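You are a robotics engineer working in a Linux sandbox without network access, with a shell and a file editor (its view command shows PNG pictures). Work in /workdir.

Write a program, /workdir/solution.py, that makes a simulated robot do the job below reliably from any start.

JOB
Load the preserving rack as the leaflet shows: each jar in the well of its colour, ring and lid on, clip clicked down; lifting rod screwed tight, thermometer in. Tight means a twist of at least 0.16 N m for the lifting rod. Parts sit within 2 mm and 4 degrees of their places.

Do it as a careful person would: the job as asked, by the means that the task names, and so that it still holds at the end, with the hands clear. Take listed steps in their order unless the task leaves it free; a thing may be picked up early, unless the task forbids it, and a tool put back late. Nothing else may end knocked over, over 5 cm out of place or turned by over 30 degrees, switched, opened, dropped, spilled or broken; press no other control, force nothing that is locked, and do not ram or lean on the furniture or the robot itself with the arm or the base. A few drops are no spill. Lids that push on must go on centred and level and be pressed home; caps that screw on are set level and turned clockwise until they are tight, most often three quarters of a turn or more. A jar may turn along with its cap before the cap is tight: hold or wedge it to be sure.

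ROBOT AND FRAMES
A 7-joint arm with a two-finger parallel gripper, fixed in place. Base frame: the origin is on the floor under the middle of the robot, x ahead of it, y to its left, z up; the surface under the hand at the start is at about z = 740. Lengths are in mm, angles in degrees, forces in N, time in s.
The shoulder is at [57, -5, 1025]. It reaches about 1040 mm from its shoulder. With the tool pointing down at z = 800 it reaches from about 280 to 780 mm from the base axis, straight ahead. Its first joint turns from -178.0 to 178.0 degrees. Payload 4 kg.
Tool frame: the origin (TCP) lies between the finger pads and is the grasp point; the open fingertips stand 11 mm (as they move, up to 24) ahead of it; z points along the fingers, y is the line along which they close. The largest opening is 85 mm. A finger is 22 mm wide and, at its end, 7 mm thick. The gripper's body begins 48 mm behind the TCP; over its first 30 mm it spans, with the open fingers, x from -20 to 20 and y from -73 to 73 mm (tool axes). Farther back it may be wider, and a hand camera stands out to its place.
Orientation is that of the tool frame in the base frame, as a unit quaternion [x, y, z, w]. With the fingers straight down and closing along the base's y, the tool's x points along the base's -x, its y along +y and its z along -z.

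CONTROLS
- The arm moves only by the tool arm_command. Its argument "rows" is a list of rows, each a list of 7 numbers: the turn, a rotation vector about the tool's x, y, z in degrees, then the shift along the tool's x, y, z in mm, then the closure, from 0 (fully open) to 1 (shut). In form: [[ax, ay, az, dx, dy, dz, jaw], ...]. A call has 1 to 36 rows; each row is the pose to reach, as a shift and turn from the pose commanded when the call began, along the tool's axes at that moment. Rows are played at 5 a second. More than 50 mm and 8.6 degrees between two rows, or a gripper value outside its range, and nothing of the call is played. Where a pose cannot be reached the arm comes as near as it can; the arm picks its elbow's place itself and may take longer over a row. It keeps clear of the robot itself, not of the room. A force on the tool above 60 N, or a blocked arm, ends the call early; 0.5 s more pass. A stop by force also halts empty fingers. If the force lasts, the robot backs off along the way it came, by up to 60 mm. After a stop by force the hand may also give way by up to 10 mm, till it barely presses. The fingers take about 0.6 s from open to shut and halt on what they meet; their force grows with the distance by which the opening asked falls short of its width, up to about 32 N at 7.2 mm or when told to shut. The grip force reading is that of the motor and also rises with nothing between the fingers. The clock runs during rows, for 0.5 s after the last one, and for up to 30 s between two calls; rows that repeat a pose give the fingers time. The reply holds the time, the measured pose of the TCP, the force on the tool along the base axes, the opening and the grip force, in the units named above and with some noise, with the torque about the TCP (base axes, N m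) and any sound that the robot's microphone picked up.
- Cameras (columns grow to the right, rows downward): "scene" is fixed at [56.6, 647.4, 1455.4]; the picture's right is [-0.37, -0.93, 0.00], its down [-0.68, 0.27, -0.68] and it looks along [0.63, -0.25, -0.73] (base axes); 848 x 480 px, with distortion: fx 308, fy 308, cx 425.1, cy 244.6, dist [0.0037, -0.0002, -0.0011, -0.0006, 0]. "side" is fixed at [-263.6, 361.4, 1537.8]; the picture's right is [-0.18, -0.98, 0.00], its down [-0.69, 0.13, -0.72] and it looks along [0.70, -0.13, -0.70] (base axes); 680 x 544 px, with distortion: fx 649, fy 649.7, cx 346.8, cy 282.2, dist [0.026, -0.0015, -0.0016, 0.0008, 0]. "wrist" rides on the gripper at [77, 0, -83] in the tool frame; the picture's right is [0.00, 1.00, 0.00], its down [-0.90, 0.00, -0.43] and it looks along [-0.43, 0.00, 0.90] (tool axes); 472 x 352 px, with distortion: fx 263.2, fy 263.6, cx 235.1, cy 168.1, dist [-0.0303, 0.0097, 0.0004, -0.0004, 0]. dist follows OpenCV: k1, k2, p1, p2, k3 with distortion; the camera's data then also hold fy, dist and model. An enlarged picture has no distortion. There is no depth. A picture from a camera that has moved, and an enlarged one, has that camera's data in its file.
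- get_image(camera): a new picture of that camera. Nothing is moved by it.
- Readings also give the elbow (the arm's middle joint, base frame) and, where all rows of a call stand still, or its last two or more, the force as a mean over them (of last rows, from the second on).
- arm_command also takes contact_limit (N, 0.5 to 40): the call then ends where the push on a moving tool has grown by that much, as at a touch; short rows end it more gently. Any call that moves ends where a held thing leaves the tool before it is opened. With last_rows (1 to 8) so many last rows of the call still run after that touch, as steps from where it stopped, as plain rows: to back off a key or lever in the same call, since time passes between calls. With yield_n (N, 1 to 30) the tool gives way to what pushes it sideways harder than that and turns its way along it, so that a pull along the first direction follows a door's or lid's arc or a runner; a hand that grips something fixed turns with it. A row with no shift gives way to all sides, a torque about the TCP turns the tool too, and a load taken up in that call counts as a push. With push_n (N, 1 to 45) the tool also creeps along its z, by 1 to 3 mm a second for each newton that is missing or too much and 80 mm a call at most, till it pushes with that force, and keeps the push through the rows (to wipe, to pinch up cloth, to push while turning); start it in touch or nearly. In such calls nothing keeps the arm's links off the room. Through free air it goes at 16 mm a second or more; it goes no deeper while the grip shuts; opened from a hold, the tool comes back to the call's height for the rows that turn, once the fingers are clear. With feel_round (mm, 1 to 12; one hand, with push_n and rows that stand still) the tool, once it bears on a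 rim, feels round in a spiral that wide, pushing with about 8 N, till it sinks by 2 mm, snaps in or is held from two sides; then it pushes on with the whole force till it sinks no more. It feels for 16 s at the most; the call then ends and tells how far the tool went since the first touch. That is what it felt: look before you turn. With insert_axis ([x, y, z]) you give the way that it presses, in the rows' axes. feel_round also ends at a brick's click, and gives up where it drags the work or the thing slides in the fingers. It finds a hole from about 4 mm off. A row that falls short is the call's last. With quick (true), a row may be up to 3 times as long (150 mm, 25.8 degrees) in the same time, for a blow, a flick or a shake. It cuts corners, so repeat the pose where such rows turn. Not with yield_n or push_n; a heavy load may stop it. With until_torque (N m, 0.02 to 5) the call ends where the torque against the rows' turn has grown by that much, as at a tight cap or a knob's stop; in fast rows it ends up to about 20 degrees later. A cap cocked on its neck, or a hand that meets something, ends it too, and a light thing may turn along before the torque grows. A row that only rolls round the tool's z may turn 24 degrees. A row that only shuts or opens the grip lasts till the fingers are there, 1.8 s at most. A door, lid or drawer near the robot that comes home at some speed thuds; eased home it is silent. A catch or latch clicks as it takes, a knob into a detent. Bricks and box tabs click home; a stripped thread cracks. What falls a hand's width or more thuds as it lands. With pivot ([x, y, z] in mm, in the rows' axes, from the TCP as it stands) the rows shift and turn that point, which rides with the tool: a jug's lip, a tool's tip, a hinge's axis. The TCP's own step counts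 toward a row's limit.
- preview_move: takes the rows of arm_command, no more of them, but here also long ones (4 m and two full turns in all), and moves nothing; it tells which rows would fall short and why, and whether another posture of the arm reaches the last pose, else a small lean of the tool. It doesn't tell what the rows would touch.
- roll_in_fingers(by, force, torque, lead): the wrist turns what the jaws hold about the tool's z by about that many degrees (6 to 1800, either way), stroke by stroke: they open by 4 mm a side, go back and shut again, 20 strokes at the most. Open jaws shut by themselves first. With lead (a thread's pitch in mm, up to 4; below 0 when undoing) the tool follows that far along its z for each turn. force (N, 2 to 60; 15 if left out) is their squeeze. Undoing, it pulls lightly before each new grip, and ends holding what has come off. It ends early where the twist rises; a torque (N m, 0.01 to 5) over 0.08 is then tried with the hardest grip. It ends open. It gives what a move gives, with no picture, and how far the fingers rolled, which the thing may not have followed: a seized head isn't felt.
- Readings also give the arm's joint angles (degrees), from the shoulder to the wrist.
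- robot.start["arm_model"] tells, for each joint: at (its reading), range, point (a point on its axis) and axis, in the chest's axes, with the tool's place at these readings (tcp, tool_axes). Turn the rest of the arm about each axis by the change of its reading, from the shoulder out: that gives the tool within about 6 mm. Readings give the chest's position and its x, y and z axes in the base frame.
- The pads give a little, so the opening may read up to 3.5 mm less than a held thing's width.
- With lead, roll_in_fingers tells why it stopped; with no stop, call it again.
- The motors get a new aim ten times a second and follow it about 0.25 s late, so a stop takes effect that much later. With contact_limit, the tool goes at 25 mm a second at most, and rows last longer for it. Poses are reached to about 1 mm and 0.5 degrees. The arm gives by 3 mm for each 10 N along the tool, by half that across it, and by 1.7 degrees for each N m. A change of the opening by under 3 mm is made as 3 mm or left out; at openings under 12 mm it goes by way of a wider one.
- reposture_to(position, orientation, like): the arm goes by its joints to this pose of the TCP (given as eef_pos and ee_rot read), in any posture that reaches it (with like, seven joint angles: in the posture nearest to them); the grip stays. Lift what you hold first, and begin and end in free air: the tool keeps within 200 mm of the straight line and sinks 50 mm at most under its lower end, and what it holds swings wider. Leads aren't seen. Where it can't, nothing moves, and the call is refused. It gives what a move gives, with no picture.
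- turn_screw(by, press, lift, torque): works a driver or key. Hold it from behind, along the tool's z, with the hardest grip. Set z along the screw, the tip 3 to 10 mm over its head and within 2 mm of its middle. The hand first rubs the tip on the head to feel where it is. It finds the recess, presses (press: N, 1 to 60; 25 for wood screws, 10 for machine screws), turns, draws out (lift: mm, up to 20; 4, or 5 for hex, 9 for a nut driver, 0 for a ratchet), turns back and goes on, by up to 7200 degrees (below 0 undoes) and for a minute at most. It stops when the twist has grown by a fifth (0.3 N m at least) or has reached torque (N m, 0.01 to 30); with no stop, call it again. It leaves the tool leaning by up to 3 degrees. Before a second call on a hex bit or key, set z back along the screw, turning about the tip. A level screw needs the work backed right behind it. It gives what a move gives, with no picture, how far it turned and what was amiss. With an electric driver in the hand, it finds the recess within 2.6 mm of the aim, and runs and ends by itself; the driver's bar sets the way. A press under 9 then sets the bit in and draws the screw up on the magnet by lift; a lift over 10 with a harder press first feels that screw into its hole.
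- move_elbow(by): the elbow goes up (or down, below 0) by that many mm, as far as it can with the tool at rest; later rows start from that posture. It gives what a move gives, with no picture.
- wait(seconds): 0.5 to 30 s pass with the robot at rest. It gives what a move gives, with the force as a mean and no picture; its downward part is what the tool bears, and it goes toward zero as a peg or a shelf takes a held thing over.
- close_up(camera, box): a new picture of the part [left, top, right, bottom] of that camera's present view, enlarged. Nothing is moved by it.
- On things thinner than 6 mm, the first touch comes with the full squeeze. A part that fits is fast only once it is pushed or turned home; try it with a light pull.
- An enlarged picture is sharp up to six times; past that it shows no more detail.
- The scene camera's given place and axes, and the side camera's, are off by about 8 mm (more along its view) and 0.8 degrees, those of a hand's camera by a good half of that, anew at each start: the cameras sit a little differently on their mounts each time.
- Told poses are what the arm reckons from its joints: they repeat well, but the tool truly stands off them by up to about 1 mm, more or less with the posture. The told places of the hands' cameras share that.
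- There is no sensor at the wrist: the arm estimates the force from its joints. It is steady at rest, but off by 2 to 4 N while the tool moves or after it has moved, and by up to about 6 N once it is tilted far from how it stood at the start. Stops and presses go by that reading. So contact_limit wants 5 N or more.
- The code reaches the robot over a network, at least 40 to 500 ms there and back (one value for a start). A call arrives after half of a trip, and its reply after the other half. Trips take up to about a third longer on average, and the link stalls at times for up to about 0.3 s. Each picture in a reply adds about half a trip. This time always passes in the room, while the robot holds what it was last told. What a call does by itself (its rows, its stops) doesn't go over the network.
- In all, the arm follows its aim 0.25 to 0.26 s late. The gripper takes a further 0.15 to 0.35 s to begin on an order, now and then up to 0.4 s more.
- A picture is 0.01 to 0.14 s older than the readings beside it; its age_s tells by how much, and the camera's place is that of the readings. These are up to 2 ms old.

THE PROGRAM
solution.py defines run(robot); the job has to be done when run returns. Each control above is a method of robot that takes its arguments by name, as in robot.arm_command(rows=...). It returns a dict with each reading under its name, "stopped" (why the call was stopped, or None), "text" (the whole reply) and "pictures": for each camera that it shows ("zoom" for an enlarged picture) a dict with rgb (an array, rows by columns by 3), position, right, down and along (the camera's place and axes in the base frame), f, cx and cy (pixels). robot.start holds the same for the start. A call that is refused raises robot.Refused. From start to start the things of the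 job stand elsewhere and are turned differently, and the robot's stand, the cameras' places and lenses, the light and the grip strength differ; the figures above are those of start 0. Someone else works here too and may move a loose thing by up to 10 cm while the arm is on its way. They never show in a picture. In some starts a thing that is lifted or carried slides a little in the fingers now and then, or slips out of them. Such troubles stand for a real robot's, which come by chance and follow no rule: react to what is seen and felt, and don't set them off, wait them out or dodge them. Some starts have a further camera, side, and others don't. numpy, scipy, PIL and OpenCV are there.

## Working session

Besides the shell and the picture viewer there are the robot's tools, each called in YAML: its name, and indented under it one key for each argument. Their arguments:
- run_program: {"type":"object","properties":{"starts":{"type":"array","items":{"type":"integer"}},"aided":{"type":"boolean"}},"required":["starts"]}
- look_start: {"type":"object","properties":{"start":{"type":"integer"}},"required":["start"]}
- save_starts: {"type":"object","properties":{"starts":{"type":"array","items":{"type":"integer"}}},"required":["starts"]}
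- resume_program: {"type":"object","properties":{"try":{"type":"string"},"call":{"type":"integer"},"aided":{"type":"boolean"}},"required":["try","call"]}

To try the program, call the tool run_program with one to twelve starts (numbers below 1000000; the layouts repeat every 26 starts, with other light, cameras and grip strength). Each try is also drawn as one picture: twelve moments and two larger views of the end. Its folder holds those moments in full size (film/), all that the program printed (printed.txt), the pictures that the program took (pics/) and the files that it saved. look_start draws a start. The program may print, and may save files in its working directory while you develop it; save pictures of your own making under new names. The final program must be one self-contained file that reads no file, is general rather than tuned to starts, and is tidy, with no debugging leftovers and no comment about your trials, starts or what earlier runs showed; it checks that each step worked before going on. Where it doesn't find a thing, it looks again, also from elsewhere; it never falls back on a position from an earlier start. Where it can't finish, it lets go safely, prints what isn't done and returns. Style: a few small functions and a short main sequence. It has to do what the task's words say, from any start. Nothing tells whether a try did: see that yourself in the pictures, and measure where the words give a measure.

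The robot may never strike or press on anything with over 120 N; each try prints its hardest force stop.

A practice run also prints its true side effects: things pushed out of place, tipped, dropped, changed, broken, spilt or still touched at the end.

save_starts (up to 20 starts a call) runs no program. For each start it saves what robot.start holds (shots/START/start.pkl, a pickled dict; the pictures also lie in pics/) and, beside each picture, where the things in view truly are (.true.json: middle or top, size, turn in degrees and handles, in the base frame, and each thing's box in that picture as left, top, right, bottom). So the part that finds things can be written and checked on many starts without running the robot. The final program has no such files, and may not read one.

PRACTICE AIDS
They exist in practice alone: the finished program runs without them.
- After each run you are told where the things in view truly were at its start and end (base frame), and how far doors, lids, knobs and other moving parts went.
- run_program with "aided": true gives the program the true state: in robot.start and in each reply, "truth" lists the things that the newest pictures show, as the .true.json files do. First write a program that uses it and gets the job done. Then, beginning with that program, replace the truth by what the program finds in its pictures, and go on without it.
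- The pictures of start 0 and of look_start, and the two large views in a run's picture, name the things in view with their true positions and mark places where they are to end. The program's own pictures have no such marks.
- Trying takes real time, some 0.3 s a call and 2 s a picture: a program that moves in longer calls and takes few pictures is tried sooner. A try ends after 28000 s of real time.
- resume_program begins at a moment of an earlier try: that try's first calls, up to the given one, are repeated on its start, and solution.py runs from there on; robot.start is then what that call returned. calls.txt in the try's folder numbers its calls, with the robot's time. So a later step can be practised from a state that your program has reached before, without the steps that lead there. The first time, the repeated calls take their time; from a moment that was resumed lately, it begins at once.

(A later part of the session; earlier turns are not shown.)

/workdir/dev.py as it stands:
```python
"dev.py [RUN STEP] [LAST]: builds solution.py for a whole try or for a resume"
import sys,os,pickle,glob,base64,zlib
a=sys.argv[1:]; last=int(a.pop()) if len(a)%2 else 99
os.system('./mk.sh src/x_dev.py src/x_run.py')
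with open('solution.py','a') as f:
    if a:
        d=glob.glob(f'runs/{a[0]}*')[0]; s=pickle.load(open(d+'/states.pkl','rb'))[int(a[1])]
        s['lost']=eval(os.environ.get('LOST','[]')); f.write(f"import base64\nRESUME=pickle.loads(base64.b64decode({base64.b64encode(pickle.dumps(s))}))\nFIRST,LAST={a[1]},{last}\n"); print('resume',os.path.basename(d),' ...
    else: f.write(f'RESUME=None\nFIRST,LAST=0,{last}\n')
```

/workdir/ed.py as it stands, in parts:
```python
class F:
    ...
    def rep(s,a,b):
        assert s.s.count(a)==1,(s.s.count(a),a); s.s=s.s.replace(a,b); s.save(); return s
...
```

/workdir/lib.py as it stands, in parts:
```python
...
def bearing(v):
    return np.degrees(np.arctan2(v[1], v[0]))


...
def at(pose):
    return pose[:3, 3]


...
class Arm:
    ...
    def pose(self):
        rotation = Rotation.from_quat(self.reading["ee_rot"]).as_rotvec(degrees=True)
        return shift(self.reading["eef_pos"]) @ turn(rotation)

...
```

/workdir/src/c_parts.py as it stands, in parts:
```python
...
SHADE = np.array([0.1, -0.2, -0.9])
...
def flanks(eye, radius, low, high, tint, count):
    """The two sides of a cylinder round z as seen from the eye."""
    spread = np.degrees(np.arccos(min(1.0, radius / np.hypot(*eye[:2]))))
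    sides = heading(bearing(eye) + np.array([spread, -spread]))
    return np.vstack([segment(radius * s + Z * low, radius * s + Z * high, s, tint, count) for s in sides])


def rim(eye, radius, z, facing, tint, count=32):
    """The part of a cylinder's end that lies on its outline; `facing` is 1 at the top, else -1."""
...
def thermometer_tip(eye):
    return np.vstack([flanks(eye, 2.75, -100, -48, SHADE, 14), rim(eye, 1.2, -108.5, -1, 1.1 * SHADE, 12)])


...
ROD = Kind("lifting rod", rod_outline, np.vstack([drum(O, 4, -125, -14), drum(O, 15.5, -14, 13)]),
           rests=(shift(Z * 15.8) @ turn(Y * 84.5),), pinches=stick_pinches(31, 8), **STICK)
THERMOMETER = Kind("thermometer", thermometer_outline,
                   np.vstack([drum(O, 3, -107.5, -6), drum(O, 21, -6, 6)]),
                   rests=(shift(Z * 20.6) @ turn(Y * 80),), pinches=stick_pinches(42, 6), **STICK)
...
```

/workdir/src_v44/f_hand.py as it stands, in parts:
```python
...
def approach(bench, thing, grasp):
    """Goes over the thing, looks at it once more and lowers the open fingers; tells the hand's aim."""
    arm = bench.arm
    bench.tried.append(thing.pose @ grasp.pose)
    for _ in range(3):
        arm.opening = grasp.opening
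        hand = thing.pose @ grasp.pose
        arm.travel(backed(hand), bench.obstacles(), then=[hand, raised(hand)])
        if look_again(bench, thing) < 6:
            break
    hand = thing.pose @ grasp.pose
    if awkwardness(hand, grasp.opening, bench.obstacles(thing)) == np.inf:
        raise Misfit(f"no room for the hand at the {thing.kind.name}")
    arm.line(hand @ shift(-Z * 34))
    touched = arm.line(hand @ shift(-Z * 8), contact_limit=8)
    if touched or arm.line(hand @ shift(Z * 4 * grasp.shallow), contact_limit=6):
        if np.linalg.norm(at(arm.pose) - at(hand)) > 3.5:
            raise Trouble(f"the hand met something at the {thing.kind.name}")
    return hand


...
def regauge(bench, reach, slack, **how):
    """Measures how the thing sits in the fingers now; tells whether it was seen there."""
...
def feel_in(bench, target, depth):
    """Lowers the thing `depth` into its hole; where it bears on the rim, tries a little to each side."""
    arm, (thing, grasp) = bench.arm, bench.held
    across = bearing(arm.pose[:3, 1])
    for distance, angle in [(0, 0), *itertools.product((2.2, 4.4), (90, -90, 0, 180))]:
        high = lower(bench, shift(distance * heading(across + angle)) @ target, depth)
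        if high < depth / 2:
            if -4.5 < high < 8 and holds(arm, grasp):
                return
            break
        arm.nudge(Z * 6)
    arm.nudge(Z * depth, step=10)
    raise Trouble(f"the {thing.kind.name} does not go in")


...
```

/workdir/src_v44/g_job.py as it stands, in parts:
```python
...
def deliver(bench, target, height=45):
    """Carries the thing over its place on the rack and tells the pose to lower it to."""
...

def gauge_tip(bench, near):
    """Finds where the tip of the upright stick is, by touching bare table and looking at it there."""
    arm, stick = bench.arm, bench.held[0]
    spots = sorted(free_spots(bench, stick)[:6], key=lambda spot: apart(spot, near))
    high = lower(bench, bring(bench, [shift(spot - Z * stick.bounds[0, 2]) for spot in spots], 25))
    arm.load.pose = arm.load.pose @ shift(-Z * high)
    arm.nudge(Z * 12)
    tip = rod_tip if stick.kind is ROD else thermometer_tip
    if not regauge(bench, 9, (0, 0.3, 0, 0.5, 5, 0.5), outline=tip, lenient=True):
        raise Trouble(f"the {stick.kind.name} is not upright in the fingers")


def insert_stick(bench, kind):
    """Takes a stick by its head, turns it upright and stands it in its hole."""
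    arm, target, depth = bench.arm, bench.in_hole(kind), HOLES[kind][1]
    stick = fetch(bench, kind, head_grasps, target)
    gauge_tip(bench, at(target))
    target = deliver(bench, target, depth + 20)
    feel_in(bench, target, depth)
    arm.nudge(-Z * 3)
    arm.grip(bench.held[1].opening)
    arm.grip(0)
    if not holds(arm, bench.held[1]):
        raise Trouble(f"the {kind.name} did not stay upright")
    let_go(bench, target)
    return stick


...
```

```bash
cd /workdir && cat src/d_see.py src/e_bench.py src/h_run.py; cat mk.sh; cat smoke.sh
```

```text
# ---------------------------------------------------------------- seeing

LEVEL, FREE = (20, 20, 0, 0, 0, 10), (20, 20, 4, 4, 4, 10)      # how freely a fit shifts and turns a thing


def camera_pose(picture):
    pose = shift(picture["position"])
    pose[:3, :3] = np.transpose([picture[axis] for axis in ("right", "down", "along")])
    return pose


class View:
    """An undistorted picture in log colours, blank where the fingers hide the scene."""

    def __init__(self, picture, hand, opening, correction):
        self.told = camera_pose(picture)
        self.pose = self.told @ correction
        self.focal, self.middle = picture["f"], np.array([picture["cx"], picture["cy"]])
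        self.colours = np.log(cv2.GaussianBlur(np.float32(picture["rgb"]), (0, 0), 0.6) + 12)
        for box in corners(hand_boxes(opening)[:4]):
            for side in (1, -1):
                self.hide(carry(hand, box * [1, side, 1]))

    @property
    def eye(self):
        return at(self.pose)

    def project(self, points):
        local = (points - self.eye) @ self.pose[:3, :3]
        return local[..., :2] / np.maximum(local[..., 2:], 1) * self.focal + self.middle

    def hide(self, points):
        outline = cv2.convexHull(np.int32(self.project(points).clip(-20000, 20000)))
        cv2.fillConvexPoly(self.colours, outline, [np.nan] * 3)

    def sample(self, points):
        """Colours at a two-dimensional array of points."""
        return cv2.remap(self.colours, np.float32(self.project(points)), None, cv2.INTER_LINEAR,
                         borderValue=[np.nan] * 3)

    def ground(self, pixels, height):
        rays = np.c_[(pixels - self.middle) / self.focal, np.ones(len(pixels))] @ self.pose[:3, :3].T
        return self.eye + rays * (height - self.eye[2]) / np.minimum(rays[:, 2:], -0.3)

    def field(self, height, pitch):
        """A level grid of points that covers the picture."""
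        rows, columns = self.colours.shape[:2]
        seen = self.ground(np.array([(0, 0), (columns, 0), (0, rows), (columns, rows)]), height)
        xs, ys = (np.arange(seen[:, i].min(), seen[:, i].max(), pitch) for i in (0, 1))
        return np.stack(np.broadcast_arrays(xs[None], ys[:, None], height), -1)


def placed_edges(outline, pose, eye):
    """Points, outward directions square to the line of sight, and tints of a thing's edges."""
    e = outline(carry(inverse(pose), eye))
    points, tangents, outward = carry(pose, e[:, :3]), e[:, 3:6] @ pose[:3, :3].T, e[:, 6:9] @ pose[:3, :3].T
    normals = unit(np.cross(tangents, points - eye))
    return points, normals * np.sign((normals * outward).sum(1, keepdims=True)), e[:, 9:]


def edge_offsets(view, outline, pose, reach, lenient=False):
    """For each edge point in view: how far out and how plainly the picture has that edge.

    A lenient look takes any change of colour for an edge, whatever the thing lies on.
    """
    points, normals, tints = placed_edges(outline, pose, view.eye)
    pixel = np.linalg.norm(at(pose) - view.eye) / view.focal
    gap = max(0.9 * pixel, reach / 6, 0.3)
    count = int(np.ceil(3 * max(reach, 2 * pixel) / gap))
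    steps = np.arange(-count - 3, count + 4) * gap / 3
    profile = view.sample(points[:, None] + steps[:, None] * normals[:, None])
    change, steps = profile[:, :-6] - profile[:, 6:], steps[3:-3]
    contrast = (change * tints[:, None]).sum(2)
    if lenient:
        contrast = np.maximum(contrast, 0.3 * np.linalg.norm(change, axis=2))
    seen = np.isfinite(contrast).all(1)
    contrast = contrast[seen]
    best = (np.tanh(2 * contrast) * (1 - 0.4 * (steps / steps[-1]) ** 2) + 0.5 * contrast).argmax(1)
    peak = np.maximum(contrast - 0.7 * contrast[np.arange(len(best)), best, None], 0)
    peak *= abs(steps - steps[best, None]) < 1.1 * gap
    offsets = ((peak + 1e-9) * steps).sum(1) / (peak + 1e-9).sum(1)
    plain = np.clip(contrast[np.arange(len(best)), best] / 0.12 - 0.25, 0, 1)
    return points[seen], normals[seen], offsets, plain, np.full(len(best), pixel), tints[seen, 0]


def motion_rows(frame, points, normals):
    """How each edge moves outward with a shift along and a turn about the frame's axes."""
    levers = np.radians(np.cross(points - at(frame), normals))
    return np.hstack([normals @ frame[:3, :3], levers @ frame[:3, :3]])


def robust_step(rows, offsets, weights, slack, scale):
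    rows = rows * slack
    step = np.zeros(rows.shape[1])
    for _ in range(6):
        w = weights / (1 + ((rows @ step - offsets) / scale) ** 2) / scale ** 2
        step = np.linalg.solve(rows.T @ (rows * w[:, None]) + 4 * np.eye(len(step)), rows.T @ (w * offsets))
    return step * slack


def small_move(step):
    return shift(step[:3]) @ turn(step[3:6])


def level_frame(pose):
    """Upright axes at a thing, x along its length."""
    along = pose[:3, 0] if abs(pose[2, 0]) < 0.7 else pose[:3, 2]
    return flat(at(pose), bearing(along))


def fit(kind, pose, views, reach=5.0, slack=LEVEL, frame=None, outline=None, lenient=False):
    """The thing drawn onto its edges in the views. Blur may swell the edges by about a pixel."""
    slack, outline = np.r_[slack, 0.5], outline or kind.outline
    for reach in (reach, reach, *np.geomspace(reach, min(reach, 1.5), 4)):
        found = [edge_offsets(view, outline, pose, reach, lenient) for view in views]
        points, normals, offsets, plain, pixel, groups = map(np.concatenate, zip(*found))
        axes = level_frame(pose) if frame is None else frame
        rows, tolerance = np.c_[motion_rows(axes, points, normals), pixel], 0.4 + 0.7 * pixel
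        step = robust_step(rows, offsets, plain, slack, np.maximum(tolerance / 2, reach / 3))
        pose = axes @ small_move(step) @ inverse(axes) @ pose
    step[6] = max(step[6], -0.4)
    agree = plain * (abs(rows @ step - offsets) < tolerance)
    names, counts = np.unique(outline(carry(inverse(pose), views[0].eye))[:, 9], return_counts=True)
    shares = [agree[groups == n].sum() / max((groups == n).sum(), 0.6 * c) for n, c in zip(names, counts)]
    return Thing(kind, pose, np.prod(shares) ** (1 / len(shares)), views)


def colour_names(thing):
    """The names that fit the colour just inside the thing's upper edges."""
    samples = [np.full(3, np.nan)]
    for view in thing.views:
        points, normals, _ = placed_edges(thing.kind.outline, thing.pose, view.eye)
        inside = (points - thing.kind.probe[0] * normals)[points[:, 2] > np.median(points[:, 2]) - 3]
        samples += [c - c.mean() for c in view.sample(inside[None])[0]]
    hue = np.nanmedian(samples, 0) if np.isfinite(samples).any() else O
    nearest = min(COLOURS, key=lambda c: between(hue, COLOURS[c]))
    return {name for name, fits in (("grey", np.linalg.norm(hue) < 0.34),
                                    (nearest, hue @ COLOURS[nearest] > 0.15)) if fits}


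def tint_levels(colours, tint, pad):
    """The colours in one tint as bytes, twice: with what is unseen as darkest, and as lightest."""
    level = np.pad((colours @ tint - 4 * sum(tint)) * 40 + 128, pad, constant_values=np.nan).clip(1, 254)
    return np.uint8(np.nan_to_num(level, nan=0)), np.uint8(np.nan_to_num(level, nan=255))


def heading_scores(kind, rest, colours, points, normals, tints):
    """For each heading, how well the edges fit at each place of a colour map, from 0 to 100."""
    height, width = colours.shape[:2]
    pad, cap = int((np.hypot(*points.T[:2]).max() + 10) / kind.pitch), 9
    levels = {tint: tint_levels(colours, tint, pad) for tint in set(map(tuple, tints))}
    for angle in kind.headings(rest):
        inner, outer = (np.int32((carry(turn(Z * angle), points + d * normals)[:, :2] / kind.pitch).round())
                        + pad for d in (-kind.probe[0], kind.probe[1]))
        total = np.zeros((height, width), np.uint16)
        for (ax, ay), (bx, by), tint in zip(inner, outer, map(tuple, tints)):
            step = cv2.subtract(levels[tint][0][ay:ay + height, ax:ax + width],
                                levels[tint][1][by:by + height, bx:bx + width])
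            total += cv2.threshold(step, cap, cap, cv2.THRESH_TRUNC)[1]
        yield angle, cv2.convertScaleAbs(total, alpha=100 / cap / len(points))


def guesses(kind, rest, view, count):
    """The likeliest poses of a kind of thing in one view, by trying all places and headings."""
    whole = placed_edges(kind.outline, rest, Z * 1e4 + X)
    keep = np.linspace(0, len(whole[0]) - 1, min(len(whole[0]), 56)).astype(int)
    points, normals, tints = (part[keep] for part in whole)
    places = view.field(TABLE + np.median(points[:, 2]), kind.pitch)
    best, angles = np.zeros(places.shape[:2], np.uint8), np.zeros(places.shape[:2], np.int16)
    for angle, scores in heading_scores(kind, rest, view.sample(places), points, normals, tints):
        angles[scores > best] = angle
        best = cv2.max(best, scores)
    found = []
    for _ in range(count):
        _, score, _, (x, y) = cv2.minMaxLoc(best)
        if score > 45:
            found.append((score, flat(places[y, x] * [1, 1, 0] + Z * TABLE, angles[y, x]) @ rest))
        cv2.circle(best, (x, y), int(18 / kind.pitch), 0, -1)
    return found


def calibrate(rack, views):
    """The true seat of the hand camera, as a correction, and the rack's pose along with it."""
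    pose, correction = rack.pose, np.eye(4)
    slack = np.array([10, 10, 0, 0, 0, 3, 5, 5, 5, 1, 1, 1])
    for outline, reach in [(rack_outline, r) for r in (10, 10, 6, 3, 2)] + [(rack_marks, 1.2)] * 3:
        found = [edge_offsets(view, outline, pose, reach) for view in views]
        rows = [np.hstack([motion_rows(pose, points, normals), -motion_rows(view.pose, points, normals)])
                for view, (points, normals, *_) in zip(views, found)]
        _, _, offsets, plain, *_ = map(np.concatenate, zip(*found))
        step = robust_step(np.vstack(rows), offsets, plain, slack, reach / 3)
        pose, correction = pose @ small_move(step), correction @ small_move(step[6:])
        for view in views:
            view.pose = view.told @ correction
    return correction, Thing(RACK, pose, np.mean(plain * (abs(offsets) < 1)))


def colour_cast(views):
    """How the colour of the table, the bluest thing in the views, differs from its plain blue."""
    colours = np.vstack([view.colours[::8, ::8].reshape(-1, 3) for view in views])
    table = np.median(colours[colours @ WARM < np.nanpercentile(colours @ WARM, 35)], 0)
    return table - table.mean() - BLUE


def table_outline(views, known=None):
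    """The convex outline of the blue table top, as far as it is known and seen."""
    points = [] if known is None else [known[:, 0]]
    for view in views:
        blue = cv2.erode(np.uint8(view.colours @ WARM < -0.14), np.ones((7, 7)))
        points.append(view.ground(np.argwhere(blue[::4, ::4])[:, ::-1] * 4, TABLE)[:, :2])
    return cv2.convexHull(np.float32(np.vstack(points)))


def depth_in(outline, place):
    return cv2.pointPolygonTest(outline, (float(place[0]), float(place[1])), True)


def seeing(views, kind, pose):
    """The views that show a thing's middle; all of them for the leaflet, which is too long for one."""
    chosen = [v for v in views if kind is LEAFLET or np.isfinite(v.sample(at(pose)[None, None])).all()]
    return chosen or views


def locate(kind, views, allowed, count, astray=False, lifts=(0,), likely=()):
    """The allowed things of a kind that the views show, the best first.

    Things that are astray may lie askew on top of others, and so be lifted.
    """
    rests = [shift(Z * lift) @ rest for lift in lifts for rest in kind.rests]
    hints = [g for view in views for rest in rests for g in guesses(kind, rest, view, count + 2)]
    tried, found = [], []
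    for pose in [*likely, *(pose for _, pose in sorted(hints, key=lambda g: -g[0]))]:
        is_new = not any(np.allclose(pose, p, rtol=0, atol=[0.2, 0.2, 0.2, 4]) for p in tried)
        if len(tried) < 10 * (count + len(rests)) and is_new and allowed(Thing(kind, pose)):
            tried.append(pose)
            level = fit(kind, pose, seeing(views, kind, pose), 2 * kind.pitch + 3)
            found.append(level)
            for lenient, doubt in ((False, 0.05), (True, 0.15)) if astray and level.match < 0.85 else ():
                found.append(fit(kind, pose, level.views, 2 * kind.pitch + 3, FREE, lenient=lenient))
                found[-1].match -= doubt
    things = []
    for thing in sorted(found, key=lambda t: -t.match):
        if (all(apart(thing.place, t.place) > 25 for t in things) and allowed(thing)
                and colour_names(thing) & set(kind.colours)):
            things.append(thing)
    return things


# ---------------------------------------------------------------- the workplace

STOCK = {**dict.fromkeys([BOARD, STAND, *JARS.values(), ROD, THERMOMETER], 1), RING: 4, LID: 4, CLIP: 4}
SIGHT = 14.5                            # the camera's clearest line of sight, from the tool's z


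class Bench:
    """The arm, its camera, and what is known of the things on the table."""

    def __init__(self, robot):
        self.arm = Arm(robot)
        self.lens = robot.start["pictures"]["wrist"]
        self.mount = inverse(self.arm.pose) @ camera_pose(self.lens)
        self.correction, self.cast = np.eye(4), O
        self.table, self.things = None, []
        self.held = None                # the thing in the fingers, and the grasp
        self.tried = []                 # the poses in which the hand has come for the present thing
        self.lost = {}                  # for each kind, where one was last lost
        self.sweeps = 0
        self.surveyed = self.rack_known = False

    def of(self, kind):
        return [t for t in self.things if t.kind is kind]

    def loose(self, kind):
        return [t for t in self.of(kind) if not t.seated]

    def lacks(self, kind):
        return STOCK[kind] - len(self.of(kind))

    def forget(self, thing, place):
        self.things.remove(thing)
        self.lost[thing.kind] = place * [1, 1, 0] + Z * TABLE

    @property
    def rack(self):
        return self.of(RACK)[0].pose

    def in_hole(self, stick):
        mouth, depth = HOLES[stick]
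        return self.rack @ shift(mouth - Z * (depth + stick.body[:, 2].min()))

    def on_rack(self, things):
        return [t for t in things if t.kind in STOCK and apart(t.place, at(self.rack)) < 100]

    def on_table(self, place):
        """Whether a loose thing could be there."""
        x, y, _ = carry(inverse(self.of(LEAFLET)[0].pose), place)
        return depth_in(self.table, place) > 0 and not (x > 0 and abs(y) < 205)

    def obstacles(self, *but):
        return np.vstack([np.empty((0, 3))] + [t.points for t in self.things if t not in but])

    def picture(self, points, margin=10):
        """An enlarged wrist picture that takes in the points, once the arm is at rest."""
        self.arm.call("wait", seconds=0.5)
        local = carry(inverse(self.arm.pose @ self.mount @ self.correction), points)
        pixels = local[:, :2] / local[:, 2:].clip(30) * self.lens["f"] + [self.lens["cx"], self.lens["cy"]]
        size = np.array(self.lens["rgb"].shape[1::-1])
        margin = margin * self.lens["f"] / local[:, 2].clip(30).mean()
        low = (pixels.min(0) - margin).clip(0, size - 60)
        high = (pixels.max(0) + margin).clip(low + 60, size)
        reply = self.arm.robot.close_up(camera="wrist", box=[int(v) for v in (*low, *high)])
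        view = View(reply["pictures"]["zoom"], self.arm.pose, self.arm.width, self.correction)
        view.colours -= self.cast
        return view

    def look(self, place, radius, distance=410, side=0.0, slant=None, offset=O):
        """Moves the camera over a place and takes a picture; none where it can't get there."""
        reach, angle = radial(place + offset)
        slant = np.clip((reach - 620) / 14, 0, 35) if slant is None else slant
        pose = tool(O, angle + side, slant + SIGHT)
        sight = heading(angle + side) * np.sin(np.radians(slant)) - Z * np.cos(np.radians(slant))
        obstacles = self.obstacles()
        for farther in (0, 25, 50, 75):
            goal = shift(place + offset - (distance + farther) * sight - at(pose @ self.mount)) @ pose
            path = self.arm.plan(goal, obstacles) if self.arm.room(goal, obstacles) > 22 else None
            if path:
                return [] if self.arm.follow(path) else [self.picture(circle(place, radius, Z)[:, :3], 0)]
        return []


def find_table(bench):
    angles = sorted(range(-60, 101, 40), reverse=bool(radial(at(bench.arm.pose))[1] > 20))
    views = [v for a in angles for v in bench.look(polar(660, a, TABLE), 600, 455, slant=20)]
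    if not views:
        raise Trouble("the table was not seen")
    bench.cast = colour_cast(views)
    for view in views:
        view.colours -= bench.cast
    bench.table = table_outline(views)


def sweep(bench):
    """Close views that cover the table within the arm's reach, from other places each time.

    The far ones are taken from over the leaflet's height; the nearest wind up the shoulder.
    """
    views, stagger = [], bench.sweeps * 0.38 % 1
    bench.sweeps += 1
    for i, reach in enumerate(np.array([330, 510, 690, 860]) + 60 * stagger):
        step = np.degrees(200 / reach)
        for angle in np.arange(step * stagger - 90, 120, step)[::(-1) ** i]:
            if depth_in(bench.table, polar(reach, angle, TABLE)) > -45:
                views += bench.look(polar(reach, angle, TABLE), 175, 410 + max(reach - 700, 0) / 4)
        if i == 0:
            bench.arm.straighten(bench.obstacles())
    bench.table = table_outline(views, bench.table)
    return views


def find_fixture(bench, kind, views, depth, askance=180):
    """The one thing of a kind that stands `depth` from the table's edge and faces the robot well enough."""
    def is_possible(thing):
        turned = wrap(bearing(thing.pose[:3, 0]) - radial(thing.place)[1])
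        return depth_in(bench.table, thing.place) > depth and abs(turned) <= askance

    found = locate(kind, views, is_possible, 1, likely=[t.pose for t in bench.of(kind)]) or bench.of(kind)
    if not found:
        raise Trouble(f"the {kind.name} was not found")
    return found[0]


def find_leaflet(bench, views):
    leaflet = find_fixture(bench, LEAFLET, views, 100, 60)
    bench.things = [t for t in bench.things if t.kind is not LEAFLET] + [leaflet]


def find_rack(bench, views):
    """Finds the rack, and sets the camera true by it."""
    rack, load = find_fixture(bench, RACK, views, 80), [thing for thing in bench.things if thing.seated]
    middle, across = rack.place + Z * 10, heading(radial(rack.place)[1] + 90)
    close = [v for s in (-150, 150) for v in bench.look(middle, 110, 330, offset=across * s)]
    for distance, side, slant in ((300, 90, 10), (230, 120, -SIGHT), (230, 0, -SIGHT), (230, -120, -SIGHT),
                                  (300, -90, 10)):
        close += bench.look(middle, 110, distance, side, slant)
    for view, thing in itertools.product(close, load):
        view.hide(carry(rack.pose @ inverse(bench.rack), thing.points))
    correction, rack = calibrate(rack, close)
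    if rack.match < 0.4:
        raise Trouble("the rack was not seen clearly")
    for thing in load:
        thing.pose = rack.pose @ inverse(bench.rack) @ thing.pose
    for view in views:
        view.pose = view.told @ correction
    bench.things = [t for t in bench.things if t.kind is not RACK] + [rack]
    bench.correction, bench.rack_known = correction, True


def check_rack(bench):
    """Sees by its holes whether the rack still stands where it did."""
    view = bench.picture(bench.of(RACK)[0].points, 0)
    for thing in bench.on_rack(bench.things):
        view.hide(thing.points)
    view.hide(carry(bench.arm.pose, bench.arm.load.points))
    plain = edge_offsets(view, rack_marks, bench.rack, 1.5)[3]
    if len(plain) > 40 and plain.mean() < 0.2:
        bench.rack_known = False
        raise Trouble("the rack has moved")


def check_load(bench):
    """Sees whether the rings and lids that nothing holds down are still on their jars."""
    load = [thing for thing in bench.things if thing.seated]
    for thing in load:
        top = max((t for t in load if apart(t.place, thing.place) < 20), key=lambda t: t.place[2])
        views = bench.look(thing.place, 45, 250) if thing is top and thing.kind in (RING, LID) else []
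        if views and fit(thing.kind, thing.pose, views).match < 0.2:
            bench.forget(thing, thing.place)


def add_things(bench, kinds, views, again, lifts=(0,)):
    """Adds what the views show of missing things, the clearest first; a repeated search is less choosy."""
    plates = cKDTree(np.vstack([t.points[:, :2] for kind in (RACK, BOARD, STAND) for t in bench.of(kind)]))

    def is_possible(thing):
        alike = bench.of(ROD) + bench.of(THERMOMETER) if thing.kind in STICKS else bench.of(thing.kind)
        ground = TABLE + 6.5 * (plates.query(thing.points[:, :2])[0] < 5)
        return (bench.on_table(thing.place) and all(apart(thing.place, t.place) > 25 for t in alike)
                and np.mean(thing.points[:, 2] < ground - 4) < 0.1)

    found = []
    for kind in filter(bench.lacks, kinds):
        astray = kind in STICKS or (again > 0 and kind not in (BOARD, STAND))
        likely = [bench.in_hole(kind)] if kind in STICKS else []
        found += locate(kind, views, is_possible, bench.lacks(kind), astray, lifts, likely)
    for thing in sorted(found, key=lambda t: -t.match):
        if thing.match > thing.kind.sure - 0.1 * again and bench.lacks(thing.kind) and is_possible(thing):
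            bench.things.append(thing)


def search_near(bench, kind, place, again):
    """Looks closely, from over a place and from round it, for a thing that was lost there."""
    offsets = O, *(120 * heading(radial(place)[1] + np.arange(0, 360, 90) + 30 * again))
    views = [view for offset in offsets for view in bench.look(place, 150, 350, offset=offset)]
    add_things(bench, [kind], views, again + 1, (0, 9, 20, 40, 68))


def survey(bench):
    """Finds the table and the rack where they are not known, and all that is not yet on the rack."""
    bench.arm.straighten(bench.obstacles())
    if bench.table is None:
        find_table(bench)
    views = sweep(bench)
    if not bench.rack_known:
        find_leaflet(bench, views)
        find_rack(bench, views)
    find_leaflet(bench, views)
    check_load(bench)
    placed = [thing for thing in bench.on_rack(bench.things) if not thing.views]
    bench.things = bench.of(RACK) + bench.of(LEAFLET) + placed
    for again in range(3):
        views = sweep(bench) if again else views
        for view in views:
            view.hide(bench.of(LEAFLET)[0].points)
        add_things(bench, (BOARD, STAND), views, again)
        add_things(bench, STOCK, views, again)
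        for kind in filter(bench.lacks, bench.lost):
            search_near(bench, kind, bench.lost[kind], again)
        if not any(map(bench.lacks, STOCK)):
            break
    bench.surveyed = True


def run(robot):
    bench = Bench(robot)
    for _ in range(2 * len(steps())):
        if not (undone(bench) and advance(bench)):
            break
    withdraw(bench)
    for seat, *colour in undone(bench):
        print("Not done:", *colour, seat.__name__.removeprefix("seat_"))
#!/bin/bash
cd /workdir; cat src/[a-h]_*.py > lib.py; cat lib.py "$@" > solution.py
#!/bin/bash
mkdir -p /workdir/tmp/sm; cd /workdir/tmp/sm; rm -f log.txt; PYTHONPATH=/workdir:$PYTHONPATH python - <<'P'
import solution as S,mock,pickle
S.RESUME=pickle.load(open('/workdir/tmp/s12.pkl','rb')); S.FIRST,S.LAST=0,1
class M(mock.Mock):
    def close_up(s,**k): raise KeyError('smoke ok')
S.run(M(12,S))
P
```

```bash
cd /workdir && cat > /tmp/e1.py <<'EOF'
from ed import F
F('c_parts.py').rep('''    return np.vstack([flanks(eye, 2.75, -100, -48, SHADE, 14), rim(eye, 1.2, -108.5, -1, 1.1 * SHADE, 12)])
''','''    return np.vstack([flanks(eye, 2.75, -100, -48, SHADE, 14), flanks(eye, 2.75, -105, -101, 1.01 * SHADE, 8),
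                      rim(eye, 1.2, -108.5, -1, 1.1 * SHADE, 12)])
''')
F('f_hand.py').rep('''    """Lowers the thing `depth` into its hole; where it bears on the rim, tries a little to each side."""
    arm, (thing, grasp) = bench.arm, bench.held
    across = bearing(arm.pose[:3, 1])
    for distance, angle in [(0, 0), *itertools.product((2.2, 4.4), (90, -90, 0, 180))]:
''','''    """Lowers the thing `depth` into its hole; where it bears on a broad rim, tries a little to each side."""
    arm, (thing, grasp) = bench.arm, bench.held
    across, distances = bearing(arm.pose[:3, 1]), () if thing.kind is THERMOMETER else (2.2, 4.4)
    for distance, angle in [(0, 0), *itertools.product(distances, (90, -90, 0, 180))]:
''')
F('g_job.py').rep('''def gauge_tip(bench, near):
''','''def sees_tip(bench, reach, pivot):
    """Whether the held stick's tip is within reach of where it should be, if it may pivot in the fingers."""
    tip = rod_tip if bench.held[0].kind is ROD else thermometer_tip
    return regauge(bench, reach, (0, 0.3, 0, 0.5, pivot, 0.5), outline=tip, lenient=True)


def gauge_tip(bench, near):
''')
F('g_job.py').rep('''    tip = rod_tip if stick.kind is ROD else thermometer_tip
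    if not regauge(bench, 9, (0, 0.3, 0, 0.5, 5, 0.5), outline=tip, lenient=True):
''','''    if not sees_tip(bench, 9, 5):
''')
F('g_job.py').rep('''    gauge_tip(bench, at(target))
    target = deliver(bench, target, depth + 20)
    feel_in(bench, target, depth)
''','''    for _ in range(3):
        gauge_tip(bench, at(target))
        target = deliver(bench, target, depth + 20)
        if sees_tip(bench, 2.5, 0.15):
            break
    feel_in(bench, target, depth)
''')
EOF
PYTHONPATH=/workdir python /tmp/e1.py; diff -r src src_v44; ./mk.sh; python t25.py; cat t4.py | head -40
```

```text
diff -r src/c_parts.py src_v44/c_parts.py
122,123c122
<     return np.vstack([flanks(eye, 2.75, -100, -48, SHADE, 14), flanks(eye, 2.75, -105, -101, 1.01 * SHADE, 8),
<                       rim(eye, 1.2, -108.5, -1, 1.1 * SHADE, 12)])
---
>     return np.vstack([flanks(eye, 2.75, -100, -48, SHADE, 14), rim(eye, 1.2, -108.5, -1, 1.1 * SHADE, 12)])
201c200
<             + [Pinch(X * 30 - Z * 4.6, unit(Z - X * 0.05), 28, 6.3, 14, 3)])
---
>             + [Pinch(X * 30 - Z * 4.6, unit(Z + X * skew), 28, 6.3, 14, 3) for skew in (-0.05, 0.2)])
diff -r src/f_hand.py src_v44/f_hand.py
304c304
<     """Lowers the thing `depth` into its hole; where it bears on a broad rim, tries a little to each side."""
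---
>     """Lowers the thing `depth` into its hole; where it bears on the rim, tries a little to each side."""
306,307c306,307
<     across, distances = bearing(arm.pose[:3, 1]), () if thing.kind is THERMOMETER else (2.2, 4.4)
<     for distance, angle in [(0, 0), *itertools.product(distances, (90, -90, 0, 180))]:
---
>     across = bearing(arm.pose[:3, 1])
>     for distance, angle in [(0, 0), *itertools.product((2.2, 4.4), (90, -90, 0, 180))]:
diff -r src/g_job.py src_v44/g_job.py
193,198d192
< def sees_tip(bench, reach, pivot):
<     """Whether the held stick's tip is within reach of where it should be, if it may pivot in the fingers."""
<     tip = rod_tip if bench.held[0].kind is ROD else thermometer_tip
<     return regauge(bench, reach, (0, 0.3, 0, 0.5, pivot, 0.5), outline=tip, lenient=True)
< 
< 
206c200,201
<     if not sees_tip(bench, 9, 5):
---
>     tip = rod_tip if stick.kind is ROD else thermometer_tip
>     if not regauge(bench, 9, (0, 0.3, 0, 0.5, 5, 0.5), outline=tip, lenient=True):
214,218c209,210
<     for _ in range(3):
<         gauge_tip(bench, at(target))
<         target = deliver(bench, target, depth + 20)
<         if sees_tip(bench, 2.5, 0.15):
<             break
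---
>     gauge_tip(bench, at(target))
>     target = deliver(bench, target, depth + 20)
Only in src: x_t2.py
unused run
[(17, 'guesses'), (17, 'insert_stick'), (17, 'look_again'), (17, 'screw_tight'), (18, 'add_things'), (19, 'approach'), (19, 'find_rack'), (20, 'slide_ring'), (23, 'edge_offsets'), (23, 'locate'), (23, 'plan'), (24, 'survey')]
"dry run of the planning with a mock robot"
import sys,pickle,time,os,glob,mock,numpy as np, solution as S
S.INJECT.clear(); _l=S.lower
def LOWER(*a): _l(*a); return 0
_r=S.rake_in
def RAKE(b,t): b.raked=t.kind; return _r(b,t)
S.rake_in=RAKE
def dry(s,n=12,verbose=True,first=0):
    m=mock.Mock(n,S); b=S.restore(m,s); b.arm.straighten(b.obstacles())
    S.look_again=lambda *a:0; S.Arm.is_holding=True; S.lower=LOWER; S.fit=lambda k,p,*a:S.Thing(k,p); S.regauge=lambda *a,**k:True; S.check_rack=lambda b:0; S.survey=lambda b:(print("RAKE"),[setattr(t,"pose",S.shift(-80*S.heading(S.radial(t.place)[1]))@t.pose) for t in [max(b.things[2:],key=lambda t:S.radial(t.place)[0]*(t.kind is b.raked))]]); S.holds=lambda *a:True; b.picture=lambda *a:None; S.confirm=lambda b,t,*a:t
    S.press_down=lambda arm,*a:setattr(arm,'snaps',arm.snaps+1)
    m.roll_in_fingers=lambda **k:{'text':'rose to the torque'}
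    S.out=lambda *a:print(*a) if verbose and a[0] in('approach','STEP','  lower') else 0
    for i,(step,*a) in list(enumerate(S.steps()))[first:]:
        b.tried=[]; S.out('STEP',i,step.__name__,*a)
        try: step(b,*a).seated=(step,*a)
        except S.Trouble as e: print(n,'FAILS at',i,step.__name__,e); return
    print(n,'ok',m.n)
if __name__=='__main__':
    v='-v' in sys.argv
    for r in [a for a in sys.argv[1:] if a[0]!='-']:
        r,_,k=r.partition(':'); k=int(k or 0)
        d=glob.glob(f'/workdir/runs/{r}*')[0]; dry(pickle.load(open(d+'/states.pkl','rb'))[k],int(d.split('start')[1])%26,v,k)
```

```bash
cd /workdir && python dev.py; ./smoke.sh; ls runs | tail -30; time python t4.py 042_start82 042_start84 042_start86; ./mk.sh; python -c "import solution"; awk 'length>110' solution.py | head; wc -l solution.py
```

```text
[4] CRASH KeyError('smoke ok')
042_start85
042_start86
042_start88
042_start89
042_start90
042_start91
042_start92
042_start93
042_start94
043_start91
044_start100
044_start101
044_start102
044_start103
044_start104
044_start108
044_start110
044_start112
044_start117
044_start96
044_start98
044_start99
045_start102
045_start82
045_start96
045_start99
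046_start102
046_start89
046_start94
046_start99
RAKE
4 ok 397
RAKE
6 ok 374
8 ok 354
1771 solution.py
real	1m0.990s
user	1m0.157s
sys	0m0.323s
```

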